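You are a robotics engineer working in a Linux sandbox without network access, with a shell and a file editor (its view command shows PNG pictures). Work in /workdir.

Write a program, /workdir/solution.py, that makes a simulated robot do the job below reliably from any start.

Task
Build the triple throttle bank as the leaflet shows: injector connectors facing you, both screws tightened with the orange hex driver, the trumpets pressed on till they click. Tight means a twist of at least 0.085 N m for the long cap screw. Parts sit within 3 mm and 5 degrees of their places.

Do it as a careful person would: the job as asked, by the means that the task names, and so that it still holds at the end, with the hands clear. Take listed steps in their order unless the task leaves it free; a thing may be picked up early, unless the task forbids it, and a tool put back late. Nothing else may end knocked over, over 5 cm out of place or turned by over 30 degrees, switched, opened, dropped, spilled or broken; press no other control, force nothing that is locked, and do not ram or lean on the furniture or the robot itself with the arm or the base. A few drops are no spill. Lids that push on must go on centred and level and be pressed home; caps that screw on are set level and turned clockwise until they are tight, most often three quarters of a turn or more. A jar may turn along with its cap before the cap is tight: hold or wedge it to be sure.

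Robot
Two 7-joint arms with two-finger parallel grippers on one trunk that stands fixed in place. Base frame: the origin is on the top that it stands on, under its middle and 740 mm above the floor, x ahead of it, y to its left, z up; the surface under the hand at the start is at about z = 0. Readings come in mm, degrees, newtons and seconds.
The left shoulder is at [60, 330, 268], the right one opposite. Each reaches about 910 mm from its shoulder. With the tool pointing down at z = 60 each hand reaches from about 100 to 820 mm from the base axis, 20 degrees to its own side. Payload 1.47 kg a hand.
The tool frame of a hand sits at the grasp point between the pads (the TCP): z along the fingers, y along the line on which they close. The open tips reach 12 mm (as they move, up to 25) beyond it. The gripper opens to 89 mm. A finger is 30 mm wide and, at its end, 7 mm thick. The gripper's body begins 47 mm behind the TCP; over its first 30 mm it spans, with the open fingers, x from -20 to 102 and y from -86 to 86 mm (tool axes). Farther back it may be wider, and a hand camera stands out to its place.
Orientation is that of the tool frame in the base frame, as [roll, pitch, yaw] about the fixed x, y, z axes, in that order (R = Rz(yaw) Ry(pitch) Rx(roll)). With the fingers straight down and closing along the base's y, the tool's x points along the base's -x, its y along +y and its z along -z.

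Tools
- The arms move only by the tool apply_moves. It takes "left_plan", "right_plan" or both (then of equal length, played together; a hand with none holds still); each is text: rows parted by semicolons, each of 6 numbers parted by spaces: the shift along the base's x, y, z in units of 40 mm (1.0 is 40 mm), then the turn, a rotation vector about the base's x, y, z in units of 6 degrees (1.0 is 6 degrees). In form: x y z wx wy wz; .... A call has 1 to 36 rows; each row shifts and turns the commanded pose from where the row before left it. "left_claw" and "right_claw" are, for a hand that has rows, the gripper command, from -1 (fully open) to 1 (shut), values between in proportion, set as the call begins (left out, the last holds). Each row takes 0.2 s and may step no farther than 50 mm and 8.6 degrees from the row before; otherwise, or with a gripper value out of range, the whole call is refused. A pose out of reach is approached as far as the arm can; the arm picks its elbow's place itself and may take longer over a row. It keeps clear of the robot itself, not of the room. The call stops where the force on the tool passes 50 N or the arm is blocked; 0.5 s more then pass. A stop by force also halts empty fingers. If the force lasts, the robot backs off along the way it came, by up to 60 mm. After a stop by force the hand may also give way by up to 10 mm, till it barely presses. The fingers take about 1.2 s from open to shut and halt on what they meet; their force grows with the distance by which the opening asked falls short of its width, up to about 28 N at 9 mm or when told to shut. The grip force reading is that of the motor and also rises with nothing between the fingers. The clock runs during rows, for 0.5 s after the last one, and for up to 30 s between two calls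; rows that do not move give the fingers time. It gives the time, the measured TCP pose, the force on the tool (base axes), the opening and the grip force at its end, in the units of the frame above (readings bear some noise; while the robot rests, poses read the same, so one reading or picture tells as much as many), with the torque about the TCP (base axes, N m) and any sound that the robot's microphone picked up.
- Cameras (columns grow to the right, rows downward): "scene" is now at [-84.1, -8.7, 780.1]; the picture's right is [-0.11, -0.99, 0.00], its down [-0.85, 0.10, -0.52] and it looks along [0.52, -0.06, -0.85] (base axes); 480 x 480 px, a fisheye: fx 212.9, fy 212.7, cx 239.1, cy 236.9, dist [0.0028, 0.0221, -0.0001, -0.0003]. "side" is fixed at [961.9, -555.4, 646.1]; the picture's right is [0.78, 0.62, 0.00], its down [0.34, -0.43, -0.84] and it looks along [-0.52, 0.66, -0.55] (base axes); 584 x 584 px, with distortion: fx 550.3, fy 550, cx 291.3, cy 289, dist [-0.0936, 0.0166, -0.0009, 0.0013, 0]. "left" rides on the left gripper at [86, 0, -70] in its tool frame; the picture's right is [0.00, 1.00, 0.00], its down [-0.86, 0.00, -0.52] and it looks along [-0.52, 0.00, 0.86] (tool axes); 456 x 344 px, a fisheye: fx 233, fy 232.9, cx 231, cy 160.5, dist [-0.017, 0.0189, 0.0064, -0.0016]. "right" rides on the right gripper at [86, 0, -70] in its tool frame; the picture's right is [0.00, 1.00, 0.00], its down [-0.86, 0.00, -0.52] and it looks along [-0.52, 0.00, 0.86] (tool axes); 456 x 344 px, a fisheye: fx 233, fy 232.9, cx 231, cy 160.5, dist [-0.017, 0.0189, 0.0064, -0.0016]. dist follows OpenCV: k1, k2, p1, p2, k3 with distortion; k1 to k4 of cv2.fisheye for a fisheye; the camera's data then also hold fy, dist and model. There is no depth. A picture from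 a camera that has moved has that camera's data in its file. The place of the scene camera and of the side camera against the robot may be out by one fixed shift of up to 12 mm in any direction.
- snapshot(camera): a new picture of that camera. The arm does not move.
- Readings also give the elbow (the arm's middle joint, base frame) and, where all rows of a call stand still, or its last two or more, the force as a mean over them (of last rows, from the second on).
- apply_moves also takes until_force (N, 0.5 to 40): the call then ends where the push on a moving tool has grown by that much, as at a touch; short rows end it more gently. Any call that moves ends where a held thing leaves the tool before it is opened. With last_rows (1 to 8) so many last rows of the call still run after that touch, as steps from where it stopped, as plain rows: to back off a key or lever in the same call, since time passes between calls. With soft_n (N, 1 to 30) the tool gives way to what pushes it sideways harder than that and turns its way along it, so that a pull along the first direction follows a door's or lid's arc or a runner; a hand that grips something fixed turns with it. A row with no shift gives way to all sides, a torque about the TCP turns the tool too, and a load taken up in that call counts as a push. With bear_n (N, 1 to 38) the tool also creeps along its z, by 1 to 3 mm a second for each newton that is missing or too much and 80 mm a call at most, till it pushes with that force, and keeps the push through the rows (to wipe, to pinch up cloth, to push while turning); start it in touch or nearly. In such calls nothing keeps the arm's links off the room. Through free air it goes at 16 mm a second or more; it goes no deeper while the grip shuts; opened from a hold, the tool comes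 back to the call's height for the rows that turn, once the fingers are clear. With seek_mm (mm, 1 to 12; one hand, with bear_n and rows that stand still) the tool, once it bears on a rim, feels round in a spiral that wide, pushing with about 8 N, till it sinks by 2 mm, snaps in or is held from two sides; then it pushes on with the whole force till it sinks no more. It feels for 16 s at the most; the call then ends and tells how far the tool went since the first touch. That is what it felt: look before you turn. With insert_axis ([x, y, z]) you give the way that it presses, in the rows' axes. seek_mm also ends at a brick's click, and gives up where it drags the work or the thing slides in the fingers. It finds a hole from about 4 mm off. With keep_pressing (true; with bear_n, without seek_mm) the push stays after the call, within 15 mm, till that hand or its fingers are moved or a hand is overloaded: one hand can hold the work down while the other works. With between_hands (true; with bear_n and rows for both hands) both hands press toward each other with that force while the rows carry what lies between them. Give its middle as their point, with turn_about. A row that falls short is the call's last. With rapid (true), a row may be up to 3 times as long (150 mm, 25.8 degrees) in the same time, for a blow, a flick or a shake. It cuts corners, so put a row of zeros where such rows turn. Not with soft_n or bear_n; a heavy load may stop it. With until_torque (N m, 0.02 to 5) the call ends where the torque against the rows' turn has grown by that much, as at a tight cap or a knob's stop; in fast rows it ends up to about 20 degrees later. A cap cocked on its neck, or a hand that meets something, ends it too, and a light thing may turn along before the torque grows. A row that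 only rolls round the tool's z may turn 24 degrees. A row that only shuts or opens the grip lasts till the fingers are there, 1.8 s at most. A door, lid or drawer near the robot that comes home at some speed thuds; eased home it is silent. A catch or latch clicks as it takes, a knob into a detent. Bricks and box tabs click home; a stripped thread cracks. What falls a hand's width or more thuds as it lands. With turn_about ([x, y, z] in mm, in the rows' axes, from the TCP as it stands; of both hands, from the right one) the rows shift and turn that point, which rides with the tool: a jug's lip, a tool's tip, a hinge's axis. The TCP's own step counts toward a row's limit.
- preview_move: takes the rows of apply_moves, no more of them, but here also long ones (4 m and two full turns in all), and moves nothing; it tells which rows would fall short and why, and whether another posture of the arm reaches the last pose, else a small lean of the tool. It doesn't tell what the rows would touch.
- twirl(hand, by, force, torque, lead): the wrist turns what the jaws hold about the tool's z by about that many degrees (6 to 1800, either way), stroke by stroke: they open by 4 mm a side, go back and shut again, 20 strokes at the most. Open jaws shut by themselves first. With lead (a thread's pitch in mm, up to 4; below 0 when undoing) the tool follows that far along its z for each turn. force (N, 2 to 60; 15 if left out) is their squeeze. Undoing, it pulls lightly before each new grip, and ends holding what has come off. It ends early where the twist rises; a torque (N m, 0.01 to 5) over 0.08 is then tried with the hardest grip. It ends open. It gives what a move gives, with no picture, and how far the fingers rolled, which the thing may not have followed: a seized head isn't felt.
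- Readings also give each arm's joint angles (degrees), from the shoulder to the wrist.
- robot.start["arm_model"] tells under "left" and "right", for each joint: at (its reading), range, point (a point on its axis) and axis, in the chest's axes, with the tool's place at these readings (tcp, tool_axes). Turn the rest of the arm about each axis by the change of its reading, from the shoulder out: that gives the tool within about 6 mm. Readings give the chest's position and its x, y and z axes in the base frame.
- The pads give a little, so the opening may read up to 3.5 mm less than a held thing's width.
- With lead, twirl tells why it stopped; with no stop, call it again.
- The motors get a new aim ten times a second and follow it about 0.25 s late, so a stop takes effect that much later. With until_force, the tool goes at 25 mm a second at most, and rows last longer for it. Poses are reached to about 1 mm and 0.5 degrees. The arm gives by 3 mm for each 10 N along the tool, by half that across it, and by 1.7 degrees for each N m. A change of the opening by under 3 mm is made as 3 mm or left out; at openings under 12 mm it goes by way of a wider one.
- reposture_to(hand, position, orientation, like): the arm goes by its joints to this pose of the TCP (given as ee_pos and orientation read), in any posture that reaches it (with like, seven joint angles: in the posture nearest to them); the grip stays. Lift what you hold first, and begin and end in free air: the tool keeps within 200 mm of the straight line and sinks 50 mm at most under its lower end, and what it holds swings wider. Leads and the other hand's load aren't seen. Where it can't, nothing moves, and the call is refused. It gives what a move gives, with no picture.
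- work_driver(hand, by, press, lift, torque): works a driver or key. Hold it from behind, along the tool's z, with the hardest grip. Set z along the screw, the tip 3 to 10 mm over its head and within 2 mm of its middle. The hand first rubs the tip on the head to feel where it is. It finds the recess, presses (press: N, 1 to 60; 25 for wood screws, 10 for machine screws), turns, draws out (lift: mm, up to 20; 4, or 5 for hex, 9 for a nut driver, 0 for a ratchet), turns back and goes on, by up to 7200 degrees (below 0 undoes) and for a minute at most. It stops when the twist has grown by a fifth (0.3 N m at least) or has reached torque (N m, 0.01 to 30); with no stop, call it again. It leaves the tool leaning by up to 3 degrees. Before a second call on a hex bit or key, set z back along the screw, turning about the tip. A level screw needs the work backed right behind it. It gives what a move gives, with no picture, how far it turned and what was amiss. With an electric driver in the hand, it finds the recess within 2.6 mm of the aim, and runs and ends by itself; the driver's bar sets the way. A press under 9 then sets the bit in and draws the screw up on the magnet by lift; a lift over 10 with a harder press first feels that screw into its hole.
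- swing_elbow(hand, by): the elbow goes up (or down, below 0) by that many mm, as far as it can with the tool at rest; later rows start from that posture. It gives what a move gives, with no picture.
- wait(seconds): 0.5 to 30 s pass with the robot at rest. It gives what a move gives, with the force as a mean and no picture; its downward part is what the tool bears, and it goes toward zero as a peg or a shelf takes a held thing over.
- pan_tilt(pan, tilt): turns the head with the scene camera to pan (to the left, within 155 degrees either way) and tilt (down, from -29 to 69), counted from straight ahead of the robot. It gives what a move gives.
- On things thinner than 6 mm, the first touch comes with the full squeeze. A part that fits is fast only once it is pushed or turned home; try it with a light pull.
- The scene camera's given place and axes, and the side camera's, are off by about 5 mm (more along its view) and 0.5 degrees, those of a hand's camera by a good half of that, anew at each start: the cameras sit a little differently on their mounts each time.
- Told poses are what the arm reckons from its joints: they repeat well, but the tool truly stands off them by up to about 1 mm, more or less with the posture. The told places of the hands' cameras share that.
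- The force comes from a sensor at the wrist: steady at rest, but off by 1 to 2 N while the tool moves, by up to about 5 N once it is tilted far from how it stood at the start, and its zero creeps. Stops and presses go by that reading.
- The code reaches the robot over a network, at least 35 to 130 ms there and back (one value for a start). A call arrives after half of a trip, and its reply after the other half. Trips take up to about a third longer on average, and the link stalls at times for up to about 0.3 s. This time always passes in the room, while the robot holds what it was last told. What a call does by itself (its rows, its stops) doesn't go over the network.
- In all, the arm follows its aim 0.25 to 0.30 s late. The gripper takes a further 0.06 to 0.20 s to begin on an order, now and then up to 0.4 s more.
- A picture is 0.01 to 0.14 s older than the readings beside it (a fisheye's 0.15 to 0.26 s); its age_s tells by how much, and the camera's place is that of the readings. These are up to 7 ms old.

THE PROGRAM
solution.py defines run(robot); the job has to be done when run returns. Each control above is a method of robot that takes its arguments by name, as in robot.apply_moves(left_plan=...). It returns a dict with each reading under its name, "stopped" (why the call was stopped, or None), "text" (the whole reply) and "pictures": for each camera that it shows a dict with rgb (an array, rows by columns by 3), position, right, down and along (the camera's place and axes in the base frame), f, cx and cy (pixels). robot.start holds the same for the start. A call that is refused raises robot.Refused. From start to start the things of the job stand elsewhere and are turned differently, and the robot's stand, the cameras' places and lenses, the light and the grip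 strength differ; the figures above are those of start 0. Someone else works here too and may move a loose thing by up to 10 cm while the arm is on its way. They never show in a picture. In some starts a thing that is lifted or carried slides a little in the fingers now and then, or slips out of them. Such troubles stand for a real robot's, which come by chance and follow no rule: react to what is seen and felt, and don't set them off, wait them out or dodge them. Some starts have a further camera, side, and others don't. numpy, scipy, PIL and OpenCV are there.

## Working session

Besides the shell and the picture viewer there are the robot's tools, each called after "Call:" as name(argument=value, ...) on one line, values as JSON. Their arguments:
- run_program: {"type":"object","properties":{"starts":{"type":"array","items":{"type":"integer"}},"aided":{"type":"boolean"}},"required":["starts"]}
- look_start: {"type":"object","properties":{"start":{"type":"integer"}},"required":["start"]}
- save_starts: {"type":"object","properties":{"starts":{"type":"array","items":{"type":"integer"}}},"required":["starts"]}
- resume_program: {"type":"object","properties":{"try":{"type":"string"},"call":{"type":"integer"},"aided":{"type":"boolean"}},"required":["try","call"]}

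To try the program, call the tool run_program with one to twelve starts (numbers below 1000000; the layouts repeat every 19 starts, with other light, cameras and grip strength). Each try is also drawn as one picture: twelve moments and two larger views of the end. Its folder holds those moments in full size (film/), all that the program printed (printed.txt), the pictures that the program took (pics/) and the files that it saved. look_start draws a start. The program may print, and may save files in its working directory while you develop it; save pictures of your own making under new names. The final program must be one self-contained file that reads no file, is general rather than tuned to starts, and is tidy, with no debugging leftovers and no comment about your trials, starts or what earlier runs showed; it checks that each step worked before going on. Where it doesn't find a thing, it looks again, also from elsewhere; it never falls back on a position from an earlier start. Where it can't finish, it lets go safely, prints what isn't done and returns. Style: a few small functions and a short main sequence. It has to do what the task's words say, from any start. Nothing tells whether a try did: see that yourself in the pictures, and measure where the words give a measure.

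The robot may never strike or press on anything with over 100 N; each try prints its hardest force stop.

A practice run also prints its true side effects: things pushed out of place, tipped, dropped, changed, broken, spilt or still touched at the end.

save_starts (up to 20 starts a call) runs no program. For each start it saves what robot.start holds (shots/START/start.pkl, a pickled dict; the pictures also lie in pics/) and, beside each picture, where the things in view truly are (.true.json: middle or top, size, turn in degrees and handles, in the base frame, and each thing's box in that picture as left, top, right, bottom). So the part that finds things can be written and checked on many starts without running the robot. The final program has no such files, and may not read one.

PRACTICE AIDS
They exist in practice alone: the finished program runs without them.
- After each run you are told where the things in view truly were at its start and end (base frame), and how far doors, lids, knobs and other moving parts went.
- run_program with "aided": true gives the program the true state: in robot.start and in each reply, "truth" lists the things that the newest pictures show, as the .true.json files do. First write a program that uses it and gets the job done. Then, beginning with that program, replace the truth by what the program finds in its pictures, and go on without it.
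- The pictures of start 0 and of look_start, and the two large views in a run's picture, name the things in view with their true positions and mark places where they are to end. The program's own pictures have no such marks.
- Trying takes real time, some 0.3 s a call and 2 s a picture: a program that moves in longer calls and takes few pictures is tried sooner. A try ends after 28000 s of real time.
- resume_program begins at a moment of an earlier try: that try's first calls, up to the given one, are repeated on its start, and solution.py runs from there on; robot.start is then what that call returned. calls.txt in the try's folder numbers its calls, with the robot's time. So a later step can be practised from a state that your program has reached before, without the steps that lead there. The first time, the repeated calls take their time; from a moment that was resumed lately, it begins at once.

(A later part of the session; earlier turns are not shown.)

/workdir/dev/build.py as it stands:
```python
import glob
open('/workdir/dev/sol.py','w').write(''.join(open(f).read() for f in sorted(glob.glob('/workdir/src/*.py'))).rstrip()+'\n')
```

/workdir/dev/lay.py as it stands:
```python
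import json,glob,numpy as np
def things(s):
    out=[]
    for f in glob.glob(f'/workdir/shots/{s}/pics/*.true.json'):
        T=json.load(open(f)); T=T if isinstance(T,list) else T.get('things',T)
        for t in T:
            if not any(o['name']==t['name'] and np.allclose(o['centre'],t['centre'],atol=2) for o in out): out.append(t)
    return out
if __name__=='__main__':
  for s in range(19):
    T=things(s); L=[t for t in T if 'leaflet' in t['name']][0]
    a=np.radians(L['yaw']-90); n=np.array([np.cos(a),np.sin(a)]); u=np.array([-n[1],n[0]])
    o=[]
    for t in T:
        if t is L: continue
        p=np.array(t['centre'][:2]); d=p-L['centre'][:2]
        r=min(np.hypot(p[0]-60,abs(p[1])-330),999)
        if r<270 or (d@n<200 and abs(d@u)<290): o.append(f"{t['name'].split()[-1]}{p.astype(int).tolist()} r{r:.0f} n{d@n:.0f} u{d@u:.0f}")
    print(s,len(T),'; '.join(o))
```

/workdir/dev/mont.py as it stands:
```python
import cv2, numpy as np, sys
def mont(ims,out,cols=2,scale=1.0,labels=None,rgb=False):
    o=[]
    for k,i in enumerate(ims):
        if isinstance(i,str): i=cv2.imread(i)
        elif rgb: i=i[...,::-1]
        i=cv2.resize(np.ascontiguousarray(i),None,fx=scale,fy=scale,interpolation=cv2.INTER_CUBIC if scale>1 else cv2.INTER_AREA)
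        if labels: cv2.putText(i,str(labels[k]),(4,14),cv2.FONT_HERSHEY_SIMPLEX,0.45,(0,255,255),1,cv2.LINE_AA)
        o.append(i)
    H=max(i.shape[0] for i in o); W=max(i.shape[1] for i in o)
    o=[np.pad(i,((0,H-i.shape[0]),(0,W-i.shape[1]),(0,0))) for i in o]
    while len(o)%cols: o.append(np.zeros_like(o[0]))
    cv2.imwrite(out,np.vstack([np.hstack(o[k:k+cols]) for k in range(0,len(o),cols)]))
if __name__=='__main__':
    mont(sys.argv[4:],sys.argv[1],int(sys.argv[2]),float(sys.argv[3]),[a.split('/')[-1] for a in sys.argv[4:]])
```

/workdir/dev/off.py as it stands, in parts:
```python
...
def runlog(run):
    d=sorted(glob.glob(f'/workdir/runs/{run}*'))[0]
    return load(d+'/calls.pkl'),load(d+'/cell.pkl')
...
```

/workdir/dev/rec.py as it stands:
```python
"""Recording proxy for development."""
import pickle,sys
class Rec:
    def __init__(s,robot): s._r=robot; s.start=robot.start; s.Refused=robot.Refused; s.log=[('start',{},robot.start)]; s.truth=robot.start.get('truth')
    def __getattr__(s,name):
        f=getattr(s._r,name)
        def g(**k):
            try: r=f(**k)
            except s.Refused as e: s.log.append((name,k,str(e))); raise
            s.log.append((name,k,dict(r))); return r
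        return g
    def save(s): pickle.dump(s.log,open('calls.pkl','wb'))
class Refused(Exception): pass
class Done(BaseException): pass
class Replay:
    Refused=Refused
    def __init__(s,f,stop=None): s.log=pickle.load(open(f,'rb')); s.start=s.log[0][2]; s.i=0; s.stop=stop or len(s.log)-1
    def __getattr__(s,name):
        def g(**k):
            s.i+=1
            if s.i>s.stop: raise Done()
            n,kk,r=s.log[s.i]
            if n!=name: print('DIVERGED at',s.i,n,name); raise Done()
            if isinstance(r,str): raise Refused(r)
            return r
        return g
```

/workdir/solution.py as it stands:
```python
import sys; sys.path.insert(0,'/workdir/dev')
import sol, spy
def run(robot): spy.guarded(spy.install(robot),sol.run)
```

Call:
run_program(starts=[1,3,10,0], aided=true)

```text
start 1: the program ran to its end; ended at 808 s after 804 calls; force stops 0; side effects: none; picture: runs/026_start1/film.png
truly, at the start (base frame, mm): seat seal middle [559.0, -392.0, 6.0], turned -163.0 degrees; rail injector middle [199.0, -340.0, 34.0], turned -175.0 degrees; seat seal middle [447.0, -214.0, 6.0], turned -64.0 degrees; rail injector middle [353.0, -325.0, 34.0], turned 162.0 degrees; seat seal middle [554.0, -96.0, 6.0], turned -162.0 degrees; rail injector middle [529.0, -513.0, 34.0], turned 79.0 degrees; rail spacer middle [588.0, -13.0, 15.0], turned 142.0 degrees; rail spacer middle [437.0, -439.0, 15.0], turned 24.0 degrees; fuel rail middle [497.0, 147.0, 16.0], turned 176.0 degrees; long cap screw middle [490.0, 203.0, 30.0], turned 90.0 degrees; long cap screw middle [490.0, 247.0, 30.0], turned 90.0 degrees; intake trumpet middle [333.0, -104.0, 23.0], turned 3.0 degrees; intake trumpet middle [405.0, 250.0, 23.0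], turned -159.0 degrees; intake trumpet middle [241.0, 312.0, 23.0], turned 142.0 degrees; large hex driver middle [570.0, 325.0, 80.0], turned 90.0 degrees; triple bank leaflet middle [162.0, -16.0, 133.0], turned 89.0 degrees
truly, at the end (base frame, mm): seat seal middle [629.0, -270.0, 12.0], turned -162.0 degrees; rail injector middle [199.0, -340.0, 34.0], turned -175.0 degrees; seat seal middle [450.0, -25.0, 51.0], turned -40.0 degrees; rail injector middle [353.0, -325.0, 34.0], turned 162.0 degrees; seat seal middle [450.0, -105.0, 51.0], turned -177.0 degrees; rail injector middle [529.0, -513.0, 34.0], turned 79.0 degrees; rail spacer middle [588.0, -13.0, 15.0], turned 142.0 degrees; rail spacer middle [437.0, -439.0, 15.0], turned 24.0 degrees; fuel rail middle [497.0, 147.0, 16.0], turned 176.0 degrees; long cap screw middle [490.0, 203.0, 30.0], turned 90.0 degrees; long cap screw middle [490.0, 247.0, 30.0], turned 90.0 degrees; intake trumpet middle [333.0, -104.0, 23.0], turned 3.0 degrees; intake trumpet middle [405.0, 250.0, 23.0], turned -159.0 degrees; intake trumpet middle [241.0, 312.0, 23.0], turned 142.0 degrees; large hex driver middle [570.0, 325.0, 80.0], turned 90.0 degrees
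Trouble: the seal slipped out of the fingers.
Trouble: the seal slipped out of the fingers.
Trouble: the seal slipped out of the fingers.
Trouble: no seal could be picked up.
Trouble: no seal could be picked up.
Trouble: no seal could be picked up.
Trouble: no seal could be picked up.
Trouble: no seal could be picked up.
Trouble: no seal could be picked up.
Not done: the seals, the injectors, the spacers, the rail, putting the screws in, tightening the screws, putting the driver back, setting the connectors straight, the trumpets

start 3: the program ran to its end; ended at 1672 s after 1021 calls; force stops 1, the hardest at 50 N; side effects: bank trumpet3 is still touched; picture: runs/026_start3/film.png
truly, at the start (base frame, mm): seat seal middle [451.0, -241.0, 6.0], turned 105.0 degrees; rail injector middle [497.0, -150.0, 34.0], turned -72.0 degrees; seat seal middle [587.0, -240.0, 6.0], turned 65.0 degrees; rail injector middle [539.0, -432.0, 34.0], turned -89.0 degrees; seat seal middle [345.0, -168.0, 6.0], turned -84.0 degrees; rail injector middle [538.0, -200.0, 34.0], turned 153.0 degrees; rail spacer middle [505.0, 16.0, 15.0], turned -158.0 degrees; rail spacer middle [457.0, -200.0, 15.0], turned 83.0 degrees; fuel rail middle [593.0, 4.0, 16.0], turned 101.0 degrees; long cap screw middle [490.0, 203.0, 30.0], turned 90.0 degrees; long cap screw middle [490.0, 247.0, 30.0], turned 90.0 degrees; intake trumpet middle [480.0, 342.0, 23.0], turned -141.0 degrees; intake trumpet middle [315.0, 335.0, 23.0], turned -102.0 degrees; intake trumpet middle [569.0, 183.0, 23.0], turned -147.0 degrees; large hex driver middle [570.0, 325.0, 80.0], turned 90.0 degrees; triple bank leaflet middle [195.0, 41.0, 133.0], turned 97.0 degrees
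truly, at the end (base frame, mm): seat seal middle [451.0, -25.0, 51.0], turned 60.0 degrees; rail injector middle [457.0, 55.0, 69.0], turned 88.0 degrees; seat seal middle [450.0, -105.0, 51.0], turned 64.0 degrees; rail injector middle [458.0, -25.0, 69.0], turned 90.0 degrees; seat seal middle [450.0, 55.0, 51.0], turned -83.0 degrees; rail injector middle [458.0, -105.0, 69.0], turned 89.0 degrees; rail spacer middle [475.0, 15.0, 75.0], turned -142.0 degrees; rail spacer middle [475.0, -65.0, 75.0], turned 173.0 degrees; fuel rail middle [462.0, -13.0, 106.0], turned 90.0 degrees; long cap screw middle [475.0, -65.0, 76.0], turned 85.0 degrees; long cap screw middle [475.0, 15.0, 76.0], turned 76.0 degrees; intake trumpet middle [480.0, 342.0, 23.0], turned -141.0 degrees; intake trumpet middle [315.0, 335.0, 23.0], turned -102.0 degrees; intake trumpet middle [420.0, 471.0, 287.0], turned -135.0 degrees; large hex driver middle [569.0, 326.0, 80.0], turned 87.0 degrees
Trouble: the screw is not tight.
Trouble: the connector does not face the front.
Trouble: the trumpet did not click.
Trouble: no trumpet could be picked up.
Trouble: no trumpet could be picked up.
Trouble: no trumpet could be picked up.
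Trouble: no trumpet could be picked up.
Trouble: no trumpet could be picked up.
Not done: the trumpets

start 10: the program ran to its end; ended at 1598 s after 903 calls; force stops 1, the hardest at 100 N; side effects: none; picture: runs/026_start10/film.png
truly, at the start (base frame, mm): seat seal middle [541.0, -240.0, 6.0], turned -88.0 degrees; rail injector middle [249.0, -178.0, 34.0], turned 154.0 degrees; seat seal middle [193.0, -354.0, 6.0], turned 89.0 degrees; rail injector middle [498.0, -17.0, 34.0], turned -68.0 degrees; seat seal middle [569.0, -290.0, 6.0], turned -114.0 degrees; rail injector middle [300.0, -314.0, 34.0], turned -60.0 degrees; rail spacer middle [573.0, -333.0, 15.0], turned 56.0 degrees; rail spacer middle [501.0, -461.0, 15.0], turned -169.0 degrees; fuel rail middle [604.0, -3.0, 16.0], turned 88.0 degrees; long cap screw middle [490.0, 203.0, 30.0], turned 90.0 degrees; long cap screw middle [490.0, 247.0, 30.0], turned 90.0 degrees; intake trumpet middle [598.0, 170.0, 23.0], turned 25.0 degrees; intake trumpet middle [412.0, 244.0, 23.0], turned 167.0 degrees; intake trumpet middle [361.0, 462.0, 23.0], turned -47.0 degrees; large hex driver middle [570.0, 325.0, 80.0], turned 90.0 degrees; triple bank leaflet middle [232.0, 81.0, 133.0], turned 91.0 degrees
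truly, at the end (base frame, mm): seat seal middle [450.0, -25.0, 51.0], turned -88.0 degrees; rail injector middle [457.0, -25.0, 69.0], turned 91.0 degrees; seat seal middle [451.0, 55.0, 51.0], turned 119.0 degrees; rail injector middle [457.0, -106.0, 69.0], turned 86.0 degrees; seat seal middle [450.0, -105.0, 51.0], turned -70.0 degrees; rail injector middle [458.0, 55.0, 69.0], turned 91.0 degrees; rail spacer middle [475.0, -65.0, 75.0], turned 57.0 degrees; rail spacer middle [475.0, 15.0, 75.0], turned -155.0 degrees; fuel rail middle [462.0, -13.0, 106.0], turned 90.0 degrees; long cap screw middle [475.0, 15.0, 76.0], turned 108.0 degrees; long cap screw middle [475.0, -65.0, 76.0], turned 71.0 degrees; intake trumpet middle [400.0, -105.0, 98.0], turned 43.0 degrees; intake trumpet middle [400.0, 55.0, 98.0], turned -179.0 degrees; intake trumpet middle [400.0, -25.0, 98.0], turned -65.0 degrees; large hex driver middle [572.0, 325.0, 80.0], turned 91.0 degrees
Trouble: the screw is not tight.
Trouble: the screw is not tight.

start 0: the program ran to its end; ended at 1980 s after 1347 calls; force stops 2, the hardest at 50 N; side effects: bank trumpet2 is still touched; picture: runs/026_start0/film.png
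truly, at the start (base frame, mm): seat seal middle [520.0, -141.0, 6.0], turned 170.0 degrees; rail injector middle [486.0, -298.0, 34.0], turned 125.0 degrees; seat seal middle [526.0, -53.0, 6.0], turned -125.0 degrees; rail injector middle [448.0, -90.0, 34.0], turned 101.0 degrees; seat seal middle [607.0, -121.0, 6.0], turned 161.0 degrees; rail injector middle [300.0, -252.0, 34.0], turned -69.0 degrees; rail spacer middle [560.0, 48.0, 15.0], turned -28.0 degrees; rail spacer middle [385.0, -102.0, 15.0], turned -65.0 degrees; fuel rail middle [617.0, 83.0, 16.0], turned 91.0 degrees; long cap screw middle [490.0, 303.0, 30.0], turned 90.0 degrees; long cap screw middle [490.0, 347.0, 30.0], turned 90.0 degrees; intake trumpet middle [409.0, 280.0, 23.0], turned 95.0 degrees; intake trumpet middle [471.0, 534.0, 23.0], turned 142.0 degrees; intake trumpet middle [527.0, 221.0, 23.0], turned -44.0 degrees; triple bank leaflet middle [227.0, 3.0, 133.0], turned 83.0 degrees; large hex driver middle [570.0, 425.0, 80.0], turned 90.0 degrees
truly, at the end (base frame, mm): seat seal middle [450.0, 155.0, 51.0], turned 155.0 degrees; rail injector middle [457.0, 75.0, 69.0], turned 89.0 degrees; seat seal middle [450.0, 75.0, 51.0], turned -110.0 degrees; rail injector middle [457.0, -5.0, 69.0], turned 90.0 degrees; seat seal middle [450.0, -5.0, 51.0], turned 131.0 degrees; rail injector middle [457.0, 155.0, 69.0], turned 90.0 degrees; rail spacer middle [475.0, 35.0, 75.0], turned 1.0 degrees; rail spacer middle [475.0, 115.0, 75.0], turned -155.0 degrees; fuel rail middle [462.0, 87.0, 106.0], turned 90.0 degrees; long cap screw middle [475.0, 35.0, 76.0], turned 76.0 degrees; long cap screw middle [475.0, 115.0, 76.0], turned 70.0 degrees; intake trumpet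 middle [409.0, 280.0, 23.0], turned 95.0 degrees; intake trumpet middle [420.0, 471.0, 290.0], turned 135.0 degrees; intake trumpet middle [400.0, -5.0, 98.0], turned -29.0 degrees; large hex driver middle [568.0, 424.0, 80.0], turned 90.0 degrees
Trouble: the connector does not face the front.
Trouble: the connector does not face the front.
Trouble: the connector does not face the front.
Trouble: the connector does not face the front.
Trouble: the connector does not face the front.
Trouble: the trumpet did not click.
Trouble: no trumpet could be picked up.
Trouble: no trumpet could be picked up.
Trouble: no trumpet could be picked up.
Trouble: no trumpet could be picked up.
Trouble: no trumpet could be picked up.
Not done: the trumpets
```

```bash
cd /workdir && python3 - <<'E'
import sys; sys.path.insert(0,'dev')
from off import *
for run in ('026_start10','026_start3','026_start0'):
    L,c=runlog(run); last=None
    for i,(n,k,r) in enumerate(L):
        if r.get('stops so far',last)!=last: last=r['stops so far']; print(run,i,n,last,r.get('stopped'))
E
for s in 10 3 0; do echo == $s; grep "work_\|twist \|PRINT\|HELD driver\|SLIDE" runs/026_start$s/trace.txt | grep -A30 "HELD driver" | grep -v "> twist" | sed "s/{'by'[^}]*}//; s/^ *//" | cut -c1-200 | head -34; done
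```

```text
026_start10 84 apply_moves 1, the hardest at 100 N stopped in row 20 (right hand): the force on the tool passed its limit at 100 N (the readings are from after the stop); the commanded pose is now the measured one
026_start3 134 apply_moves 1, the hardest at 50 N stopped in row 19 (right hand): the force on the tool passed its limit at 50 N (the readings are from after the stop); the commanded pose is now the measured one
026_start0 87 apply_moves 1, the hardest at 50 N stopped in row 20 (right hand): the force on the tool passed its limit at 50 N (the readings are from after the stop); the commanded pose is now the measured one
026_start0 182 apply_moves 2, the hardest at 50 N stopped in row 18 (right hand): the force on the tool passed its limit at 50 N (the readings are from after the stop); the commanded pose is now the measured one
== 10
#548 HELD driver err(tool) [ 1.1 -0.6 -0. ] tilt 0 dyaw -30 w 26.8
SLIDE [2.2 0.1 0.1] tilt 1.2 s1.00
#552 726s work_ l [475.5 -63.9 232.5 h164.6 t0.8] F [-0.5 -0.5 -1.3] w 26.8  {'turned': 411.0}
#554 786s work_ l [475.8 -63.2 230.1 h148.0 t1.6] F [ 0.2 -0.4 -1.1] w 26.8  {'turned': 664.0}
#556 849s work_ l [476.9 -60.4 227.8 h-7.3 t0.6] F [ 0.1 -0.9  0.1] w 26.8  {'stopped': 'the bit has found no recess', 'turned': 0.0}
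PRINT Trouble: the screw is not tight.
#561 HELD driver err(tool) [-0.5  0.2 -1.4] tilt 3 dyaw -30 w 26.8
SLIDE [-4.5  0.1 -0.1] tilt -2.4 s0.96
#589 HELD driver err(tool) [ 0.2 -0.1 -0.1] tilt 0 dyaw -30 w 26.8
SLIDE [ 0.9  0.1 -0.3] tilt 0.5 s1.00
#595 958s work_ l [474.1 -62.9 227.1 h141.9] F [ 0.  -0.8 -1.3] w 26.8  {'turned': 634.0}
#597 968s work_ l [475.5 -63.4 222.2 h47.4 t0.9] F [-0.3 -0.6  0.5] w 26.8  {'stopped': 'the twist has grown', 'turned': 32.0}
< twist 0.26
#609 HELD driver err(tool) [ 0.2 -0.2 -1.6] tilt 0 dyaw -30 w 26.8
SLIDE [ 1.7  0.2 -1.8] tilt 1.0 s1.00
#611 1044s work_ l [477.2 14.7 231.8 h-41.1 t1.5] F [-0.2 -0.6 -0.4] w 26.8  {'stopped': 'the bit has found no recess', 'turned': 0.0}
PRINT Trouble: the screw is not tight.
#616 HELD driver err(tool) [-1.2 -0.5 -0.2] tilt 2 dyaw -29 w 26.8
SLIDE [-0.9 -0.1 -0.3] tilt -0.5 s1.00
#725 HELD driver err(tool) [-0.2  0.2 -0.5] tilt 2 dyaw -90 w 26.8
SLIDE [0.4 0.2 0.1] tilt 0.2 s1.00
#729 1244s work_ l [474.0 14.7 235.0 h175.9 t2.1] F [ 0.3 -0.8 -1.5] w 26.8  {'turned': 381.0}
#731 1294s work_ l [473.3 15.8 233.3 h176.6 t2.4] F [ 0.5 -0.7 -1.5] w 26.8  {'turned': 291.0}
#733 1351s work_ l [472.9 16.5 231.4 h-178.7 t2.7] F [ 0.4 -0.5 -1.8] w 26.8  {'turned': 674.0}
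#735 1395s work_ l [474.6 15.3 222.6 h20.5 t2.8] F [ 0.4 -0.9 -0.1] w 26.8  {'stopped': 'the twist has grown', 'turned': 66.0}
< twist 0.23
#745 HELD driver err(tool) [-0.   0.8 -1.1] tilt 3 dyaw -89 w 26.8
SLIDE [-2.9  0.2  0.2] tilt -1.6 s0.96
SLIDE [0.1 0.1 0.1] tilt 0.0 s0.76
SLIDE [ 0.1 -0.1 -0. ] tilt 0.0 s0.83
SLIDE [ 0.1 -0.1  0.2] tilt 0.0 s0.84
== 3
#529 HELD driver err(tool) [ 1.1 -0.5 -0.7] tilt 0 dyaw -29 w 26.8
SLIDE [ 1.5 -0.1 -0.1] tilt 0.7 s0.65
#533 706s work_ l [474.0 -61.2 233.0 h-61.4 t0.4] F [ 0.   0.3 -0.2] w 26.8  {'stopped': 'the bit has found no recess', 'turned': 0.0}
PRINT Trouble: the screw is not tight.
#538 HELD driver err(tool) [ 0.3  0.2 -0.9] tilt 0 dyaw -29 w 26.8
SLIDE [1.4 0.1 0.2] tilt 0.6 s0.58
#569 HELD driver err(tool) [ 1.4  1.5 -0.7] tilt 1 dyaw -91 w 26.8
SLIDE [ 1.4  0.3 -0.3] tilt 0.7 s0.51
#571 824s work_ l [472.0 -61.1 234.5 h166.0 t1.3] F [ 0.   0.5 -1.7] w 26.8  {'turned': 331.0}
#573 879s work_ l [474.2 -63.5 234.0 h138.0 t0.6] F [ 0.6  0.  -1.9] w 26.8  {'turned': 141.0}
#575 940s work_ l [473.7 -62.0 231.2 h151.3 t0.4] F [ 0.2  0.2 -1.8] w 26.8  {'turned': 634.0}
#577 980s work_ l [473.2 -63.5 223.3 h-62.4 t1.1] F [ 0.5  0.4 -0.3] w 26.8  {'stopped': 'the twist has grown', 'turned': 707.0}
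< twist 0.23
#588 HELD driver err(tool) [ 1.5  1.6 -1.8] tilt 1 dyaw -92 w 26.8
SLIDE [ 0.5  0.8 -0.1] tilt 0.2 s0.60
#592 1062s work_ l [472.0 17.1 233.4 h173.9 t0.4] F [-0.1  0.3 -1.9] w 26.8  {'turned': 382.0}
#594 1118s work_ l [474.1 15.9 224.6 h157.6 t1.1] F [-1.3  0.5  4.9] w 26.8  {'turned': 978.0}
#596 1166s work_ l [472.2 16.7 232.4 h176.5 t1.2] F [-0.3  0.3 -1.7] w 26.8  {'turned': 301.0}
#598 1192s work_ l [473.4 15.9 222.6 h-74.3 t2.0] F [ 0.3  0.2 -0.3] w 26.8  {'stopped': 'the twist has grown', 'turned': 20.0}
< twist 0.18
#607 HELD driver err(tool) [-0.6  1.7 -2.2] tilt 3 dyaw -92 w 26.8
SLIDE [-2.7  0.7 -1.3] tilt -1.7 s0.70
PRINT Trouble: the connector does not face the front.
SLIDE [ 0.2 -0.2 -0. ] tilt 0.0 s0.87
PRINT Trouble: the trumpet did not click.
PRINT Trouble: no trumpet could be picked up.
PRINT Trouble: no trumpet could be picked up.
PRINT Trouble: no trumpet could be picked up.
PRINT Trouble: no trumpet could be picked up.
PRINT Trouble: no trumpet could be picked up.
PRINT Not done: the trumpets
== 0
#517 HELD driver err(tool) [ 0.7 -0.5 -0. ] tilt 0 dyaw -30 w 26.8
SLIDE [ 0.2  0.2 -0.1] tilt 0.1 s1.00
#521 722s work_ l [472.6 36.2 232.7 h176.4] F [-0.3 -0.2 -0.2] w 26.8  {'turned': 381.0}
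#523 775s work_ l [472.3 35.3 230.1 h-174.5 t0.5] F [-0.1 -0.4 -0.4] w 26.8  {'turned': 908.0}
#525 826s work_ l [472.1 35.4 231.9 h173.8 t0.9] F [-0.5 -0.3  0. ] w 26.8  {'turned': 311.0}
#527 853s work_ l [474.2 35.8 222.2 h-74.6 t1.4] F [-0.4 -0.7  1.1] w 26.8  {'stopped': 'the twist has grown', 'turned': 3.0}
< twist 0.20
#537 HELD driver err(tool) [-0.8 -0.1 -0.7] tilt 1 dyaw -29 w 26.8
SLIDE [-3.   0.2 -1. ] tilt -1.6 s1.00
#539 929s work_ l [469.8 115.2 232.0 h-172.9] F [-0.5 -0.3 -0.3] w 26.8  {'turned': 412.0}
#541 980s work_ l [469.0 115.4 229.6 h-157.4 t0.6] F [-0.3 -0.6 -0.6] w 26.8  {'turned': 969.0}
#543 1040s work_ l [468.4 114.9 228.3 h-165.0] F [-0.8 -0.7 -0.6] w 26.8  {'turned': 401.0}
#545 1050s work_ l [471.6 115.0 222.1 h45.6 t3.3] F [-0.4 -0.1  0.7] w 26.8  {'stopped': 'the twist has grown', 'turned': 29.0}
< twist 0.27
#557 HELD driver err(tool) [-0.6 -0.1 -0.6] tilt 1 dyaw -30 w 26.8
SLIDE [-3.7  0.3 -0.3] tilt -2.0 s0.77
PRINT Trouble: the connector does not face the front.
PRINT Trouble: the connector does not face the front.
PRINT Trouble: the connector does not face the front.
PRINT Trouble: the connector does not face the front.
PRINT Trouble: the connector does not face the front.
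SLIDE [0.1 0.1 0.4] tilt 0.0 s0.87
SLIDE [0.2 0.2 0.5] tilt 0.0 s0.90
PRINT Trouble: the trumpet did not click.
PRINT Trouble: no trumpet could be picked up.
PRINT Trouble: no trumpet could be picked up.
PRINT Trouble: no trumpet could be picked up.
PRINT Trouble: no trumpet could be picked up.
PRINT Trouble: no trumpet could be picked up.
PRINT Not done: the trumpets
```

```bash
cd /workdir && ls -l --time-style=full-iso runs/026*/trace.txt runs/026*/solution.py | awk '{print $7,$9}'; grep -n "PRINT\|> take\|HELD\|left the\|stopped" runs/026_start1/trace.txt | grep -v "changed by as" | sed "s/  */ /g" | cut -c1-260 | head -30; for s in 1 3 10 0; do echo == $s; grep -A1 "> press.* 57\|> confirm.*seal" runs/026_start$s/trace.txt | grep -v "^--\|> press\|> confirm" | sed "s/'stopped': .stopped in row \([0-9]*\) ([a-z]* hand): the force on the tool \(.\{8\}\).*/row \1 \2/; s/  */ /g" | cut -c1-150; done
```

```text
04:10:03.393007369 runs/026_start0/solution.py
04:34:50.233062958 runs/026_start0/trace.txt
04:10:02.806042209 runs/026_start1/solution.py
04:18:21.385032384 runs/026_start1/trace.txt
04:10:03.604749462 runs/026_start10/solution.py
04:30:19.349054582 runs/026_start10/trace.txt
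04:10:03.518099004 runs/026_start3/solution.py
04:31:27.609056693 runs/026_start3/trace.txt
71: > take right seal[559.6 -391.9 -0.0 h-0.0] s1.00 [-0.0 0.0 31.5 h0.0]
87: #85 HELD seal err(tool) [103.7 -10.5 66.6] tilt 0 dyaw w 21.1
90:PRINT Trouble: the seal slipped out of the fingers.
109: > take right seal[554.5 -96.1 -0.0 h0.0] s1.00 [-0.0 -0.0 31.5 h15.0]
121: #107 HELD seal err(tool) [-0.4 -0.5 -0.5] tilt 0 dyaw w 22.0
165: > take right seal[447.5 -214.6 -0.0 h0.0] s1.00 [-0.0 0.0 31.5 h-30.0]
177: #145 166s apply r [447.2 -214.4 58.4 h-29.9] F [ 0.2 -0.2 -0.1] w 20.9 {'stopped': 'stopped in row 2 (right hand): the held thing left the tool; the commanded pose is now the measured one'}
185: #151 HELD seal err(tool) [-0.6 79.7 21.3] tilt 0 dyaw w 20.9
188:PRINT Trouble: the seal slipped out of the fingers.
210: > take right seal[622.2 -271.7 -0.0 h-0.0] s0.43 [-0.0 -0.0 31.5 h-0.0]
232: #186 HELD seal err(tool) [-0. 80.2 22.1] tilt 0 dyaw w 20.9
235:PRINT Trouble: the seal slipped out of the fingers.
255: > take right seal[447.7 -214.9 -0.0 h0.0] s1.00 [-0.0 0.0 31.5 h-30.0]
272: #215 HELD seal err(tool) [-0.1 0.3 0.4] tilt 0 dyaw w 22.0
439:PRINT Trouble: no seal could be picked up.
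561:PRINT Trouble: no seal could be picked up.
684:PRINT Trouble: no seal could be picked up.
799:PRINT Trouble: no seal could be picked up.
926:PRINT Trouble: no seal could be picked up.
1037:PRINT Trouble: no seal could be picked up.
1038:PRINT Not done: the seals, the injectors, the spacers, the rail, putting the screws in, tightening the screws, putting the driver back, setting the connectors straight, the trumpets
== 1
 #113 134s apply r [451.7 -104.6 82.4 h-0.3] F [-0.9 -1.1 3.9] w 0.0 {'until_force': 20} {row 18 changed 
 #115 139s apply r [450.6 -104.8 80.1 h-0.2] F [-1.7 -1.8 3.8] w 0.0 {'until_force': 26} {row 21 changed 
 #119 look TRUE seal [450.0, -105.0, 51.0] y-177.0 t0
 #223 256s apply r [451.5 -24.8 82.3 h-0.1] F [-1.8 -1.3 3.7] w 0.0 {'until_force': 20} {row 19 changed 
 #225 262s apply r [451.2 -25.1 81.5 h-0.1] F [-2.1 -1.9 5.4] w 0.0 {'until_force': 26} {row 21 changed 
 #227 268s apply r [452.5 -23.8 80.2 h-0.1] F [ 0.7 -0.2 4.4] w 0.0 {'until_force': 32} {row 23 changed 
 #231 look TRUE seal [450.0, -25.0, 51.0] y-40.0 t0
== 3
 #88 115s apply r [450.4 -105.3 82.2 h-0.2] F [-2.2 -0.9 3.9] w 0.0 {'until_force': 20} {row 17 changed 
 #90 121s apply r [451.8 -104.8 80.2 h-0.2] F [-1.6 -1.1 5.6] w 0.0 {'until_force': 26} {row 21 changed 
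 #94 look TRUE seal [450.0, -105.0, 51.0] y64.0 t0
 #132 170s apply r [450.2 -24.6 81.8 h0.1 t0.7] F [-1.7 -1.7 4.6] w 0.0 {'until_force': 20} {row 20 changed 
 #134 175s apply r [451.5 -24.3 80.1 h0.1] F [-1.3 -1.5 4.6] w 0.0 {'until_force': 26} {row 19 passed i
 #138 look TRUE seal [451.0, -25.0, 51.0] y60.0 t0
 #177 225s apply r [444.7 54.4 81.4 h0.1 t0.3] F [-1.1 -1.9 3.4] w 0.0 {'until_force': 20} {row 20 changed 
 #179 230s apply r [444.1 55.6 79.9 h0.1] F [-1.6 -1.9 3.3] w 0.0 {'until_force': 26} {row 21 changed 
 #183 look TRUE seal [450.0, 55.0, 51.0] y-83.0 t0
== 10
 #84 110s apply r [452.2 -102.8 79.2 h-0.3] F [-1.6 -1.3 4.4] w 0.0 {'until_force': 20} {row 20 passed i
 #88 look TRUE seal [450.0, -105.0, 51.0] y-70.0 t0
 #115 150s apply r [450.0 -25.2 81.2 h0.0] F [-1.6 -2. 3.6] w 0.0 {'until_force': 20} {row 21 changed 
 #117 155s apply r [450.1 -23.9 79.6 h0.0] F [-0.2 -1. 3.9] w 0.0 {'until_force': 26} {row 22 changed 
 #121 look TRUE seal [450.0, -25.0, 51.0] y-88.0 t0
 #184 249s apply r [451.1 54.6 80.3 h-0.2] F [-0.2 -0.3 2.4] w 0.0 {'until_force': 20} {row 22 changed 
 #188 look TRUE seal [451.0, 55.0, 51.0] y119.0 t0
== 0
 #85 118s apply r [450.3 -4.5 80.8 h-14.9] F [-1.6 -1.2 4.4] w 0.0 {'until_force': 20} {row 21 changed 
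 #87 123s apply r [451.0 -4.2 79.5 h-14.8] F [-1.1 -0.6 3.1] w 0.0 {'until_force': 26} {row 20 passed i
 #91 look TRUE seal [450.0, -5.0, 51.0] y131.0 t0
 #126 169s apply r [449.9 75.8 81.5 h15.2] F [-1. -0.6 1.9] w 0.0 {'until_force': 20} {row 20 changed 
 #128 175s apply r [449.7 75.4 81.5 h15.2] F [-0.6 -0.6 2. ] w 0.0 {'until_force': 26} {row 20 changed 
 #130 181s apply r [450.1 76.0 79.5 h15.2] F [-0.4 0.2 2.8] w 0.0 {'until_force': 32} {row 23 changed 
 #134 look TRUE seal [450.0, 75.0, 51.0] y-110.0 t0
 #182 247s apply r [451.5 157.2 79.0 h0.3] F [-0.6 -0.4 4. ] w 0.0 {'until_force': 20} {row 18 passed i
 #186 look TRUE seal [450.0, 155.0, 51.0] y155.0 t0
```

```bash
cd /workdir && wc -l src/*.py && cat src/a_geometry.py src/b_things.py
```

```text
   77 src/a_geometry.py
   92 src/b_things.py
  190 src/c_vision.py
   79 src/d_search.py
  205 src/e_arm.py
  201 src/f_cell.py
  175 src/g_handling.py
  214 src/h_steps.py
 1233 total
"""Builds the triple throttle bank: seals, injectors, spacers, rail, screws, trumpets.

Poses are 4 x 4 matrices in the base frame; lengths are in mm, angles in degrees.
"""
from collections import namedtuple
from copy import copy
from itertools import product

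import cv2
import numpy as np
from numpy.linalg import inv, norm
from scipy.spatial.transform import Rotation


class Trouble(Exception):
    """A step that did not work."""


# ---------------------------------------------------------------- geometry

def pose(x=0, y=0, z=0, rx=0, ry=0, rz=0):
    """A shift and a turn (as a rotation vector)."""
    T = np.eye(4)
    T[:3, :3] = cv2.Rodrigues(np.radians([float(rx), ry, rz]))[0]
    T[:3, 3] = x, y, z
    return T


def apply(T, points):
    return np.asarray(points, float) @ T[:3, :3].T + T[:3, 3]


def place(T):
    return T[:3, 3]


def heading(T):
    return np.degrees(np.arctan2(T[1, 0], T[0, 0]))


def slant(T):
    """How far a pose's z axis is from upright, either way up."""
    return np.degrees(np.arccos(min(1, abs(T[2, 2]))))


def turn_between(a, b):
    """The rotation vector, in base axes, that turns pose a into pose b."""
    return Rotation.from_matrix(b[:3, :3] @ a[:3, :3].T).as_rotvec(degrees=True)


def wrap(angle):
    return (angle + 180) % 360 - 180


def highest(scored):
    return max(scored, key=lambda entry: entry[0])


def circle(r, z, x=0, y=0, n=24):
    a = np.arange(n) * 2 * np.pi / n
    return np.c_[x + r * np.cos(a), y + r * np.sin(a), np.full(n, z)]


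def tube(r, z0, z1, x=0, y=0, n=24):
    return np.vstack([circle(r, z0, x, y, n), circle(r, z1, x, y, n)])


def block(xs, ys, zs):
    return np.array(list(product(xs, ys, zs)), float)


def rim(r, z, x=0, y=0, bright_inside=True):
    """A round edge as pairs of points, with its brighter side to the left."""
    points = circle(r, z, x, y, int(12 + 1.5 * r))[::1 if bright_inside else -1]
    return np.stack([points, np.roll(points, -1, 0)], 1)


# ---------------------------------------------------------------- the things

BENCH_RGB = np.array([54, 82, 100])
# The mix of R, G, B that brings a colour out, and its bounds in (log R/G, log B/G).
COLOURS = {
    "red": ((1, -1, 0), (0.4, -0.5), (9, 0.7)),
    "green": ((-0.4, 1, -0.6), (-9, -9), (-0.5, -0.25)),
    "brass": ((0.5, 0.5, -1), (-0.3, -9), (0.6, -0.3)),
    "blue": ((0, -1.2, 1), (-9, 0.42), (0.2, 9)),
    "orange": ((1, 0, -1), (0.3, -9), (9, -0.25)),
    "grey": ((0.33, 0.33, 0.33), (-0.16, -0.16), (0.16, 0.16)),
    "bench": (None, (-0.6, 0.03), (-0.2, 0.33)),
}

ANY_YAW = range(-180, 180, 15)
Part = namedtuple("Part", "kind pose score", defaults=[1])
# The finger tips' height on a part, its width, the opening asked, and the turns and shifts to choose from.
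Grip = namedtuple("Grip", "tips width squeeze yaws shifts", defaults=(0, ANY_YAW, (0, -7, 7)))


class Kind:
    """A part's looks, as it stands upright, and how it is held.

    solids are the convex pieces in its colour; front and back are those in other colours that show
    before and behind them; marks are the edges on its faces; sunk is how deep it stands in a holder.
    """

    def __init__(self, name, colour, grip, solids, front=(), back=(), marks=(), headings=1, sunk=0):
        self.name, self.colour, self.grip, self.marks, self.round = name, colour, grip, marks, headings == 1
        self.solids, self.front, self.pieces, self.sunk = solids, front, [*solids, *front, *back], sunk
        self.rests = [pose(z=4 if sunk else 0, rz=a) for a in np.arange(headings) * 360 / headings]
        self.corners = np.vstack(self.pieces)
        self.height = self.corners[:, 2].max()
        self.tall = self.height > np.ptp(self.corners[:, :2])

    def edges(self, view, T):
        return np.vstack([view.outline(self.solids, T, self.front), *self.marks])

    def sure_edges(self, view, T):
        """The edges that show whatever stands behind the part."""
        return np.vstack(self.marks) if self.colour in ("brass", "grey") else self.edges(view, T)


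SEAL = Kind("seal", "red", Grip(6.5, 22, 21), [tube(12.5, 0, 12)])
CONNECTOR = pose(z=35.15, ry=-22)
INJECTOR = Kind("injector", "green", Grip(55, 12, yaws=range(-90, 91, 15)),
                [tube(9.85, 22.7, 50.5), apply(CONNECTOR, block((4, 23.5), (-5.9, 5.9), (-4.25, 4.25)))],
                [tube(5.8, 49.5, 68), apply(CONNECTOR, block((23.5, 23.6), (-4.5, 4.5), (-5.5, 2.75)))],
                [tube(8, 0, 20)], headings=18)
SPACER = Kind("spacer", "brass", Grip(14, 14.6), [tube(7.3, 0, 30)],
              marks=[rim(7.4, 29.7), rim(3.3, 29.7, bright_inside=False)])
RAIL = Kind("rail", "red", Grip(17, 18, 0, (-90, 90), range(-40, 41, 10)),
            [block((-8.4, 8.4), (y, y + 17), (15, 31.5)) for y in range(-102, 102, 17)]
            + [np.vstack([tube(8.7, 0, 5, 25, y), block([0], (y - 8.7, y + 8.7), (0, 5))]) for y in (-40, 40)], (),
            [tube(11, 0, 14, 0, y) for y in (-80, 0, 80)] + [tube(6, 17, 29, 0, y) for y in (-106, 112, 124)],
            [rim(3.6, 4.5, 25, y, False) for y in (-40, 40)], headings=48)
SCREW = Kind("screw", "grey", Grip(42, 10, shifts=[-6]), [tube(3, 0, 28)], (), [tube(3, 28, 45), tube(5, 45, 51)],
             [rim(2.9, 50.5, bright_inside=False)], sunk=26)
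DRIVER = Kind("driver", "orange", Grip(100, 27, 0, range(-120, 181, 60), [0]),
              [np.vstack([circle(r, z, n=6) for r, z in ((8.2, 73), (15.5, 87), (15.5, 145.5), (13.5, 151))])],
              (), [tube(3, 0, 73)], [rim(8.7, 151.6, bright_inside=False)], headings=9, sunk=50)
TRUMPET = Kind("trumpet", "blue", Grip(28, 53.6, shifts=[0]),
               [tube(24.2, 0, 13), tube(20, 13, 43), tube(26.8, 43.3, 46)])

SEATS = [(0, y) for y in (-80, 0, 80)]
POSTS = [(25, y) for y in (-40, 40)]
BORES = [(-50, y) for y in (-80, 0, 80)]
BODY_EDGES = np.vstack(
    [rim(16.6, 49, *at) for at in SEATS] + [rim(8.1, 44, *at, False) for at in SEATS]
    + [rim(11.6, 66, *at) for at in POSTS] + [rim(2.85, 59, *at, False) for at in POSTS]
    + [rim(20.55, 83.5, *at) for at in BORES] + [rim(16.7, 83.5, *at, False) for at in BORES])


def reach_of_tips(width):
    """How far the finger tips stand beyond the TCP at an opening."""
    return np.sqrt(55 ** 2 - (width / 2 - 8.9) ** 2) - 30


def finger_boxes(width):
    """The fingers and their links, in tool axes."""
    tip = reach_of_tips(width)
    return [((-x, x), sorted([side * width / 2, side * (width / 2 + thick)]), (-85, tip - short))
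            for x, thick, short in ((15, 8, 0), (15, 14, 14), (15, 32, 48), (9, 56 - 0.11 * width, 60))
            for side in (-1, 1)]


def hand_boxes(width):
    """The fingers, the gripper's body and the camera, in tool axes."""
    return finger_boxes(width) + [((-30, 30), (-53, 53), (-90, -47)), ((-38, 38), (-53, 53), (-160, -90)),
                                  ((-63, 0), (-20, 20), (-140, -83)), ((0, 104), (-18, 18), (-150, -68))]
```

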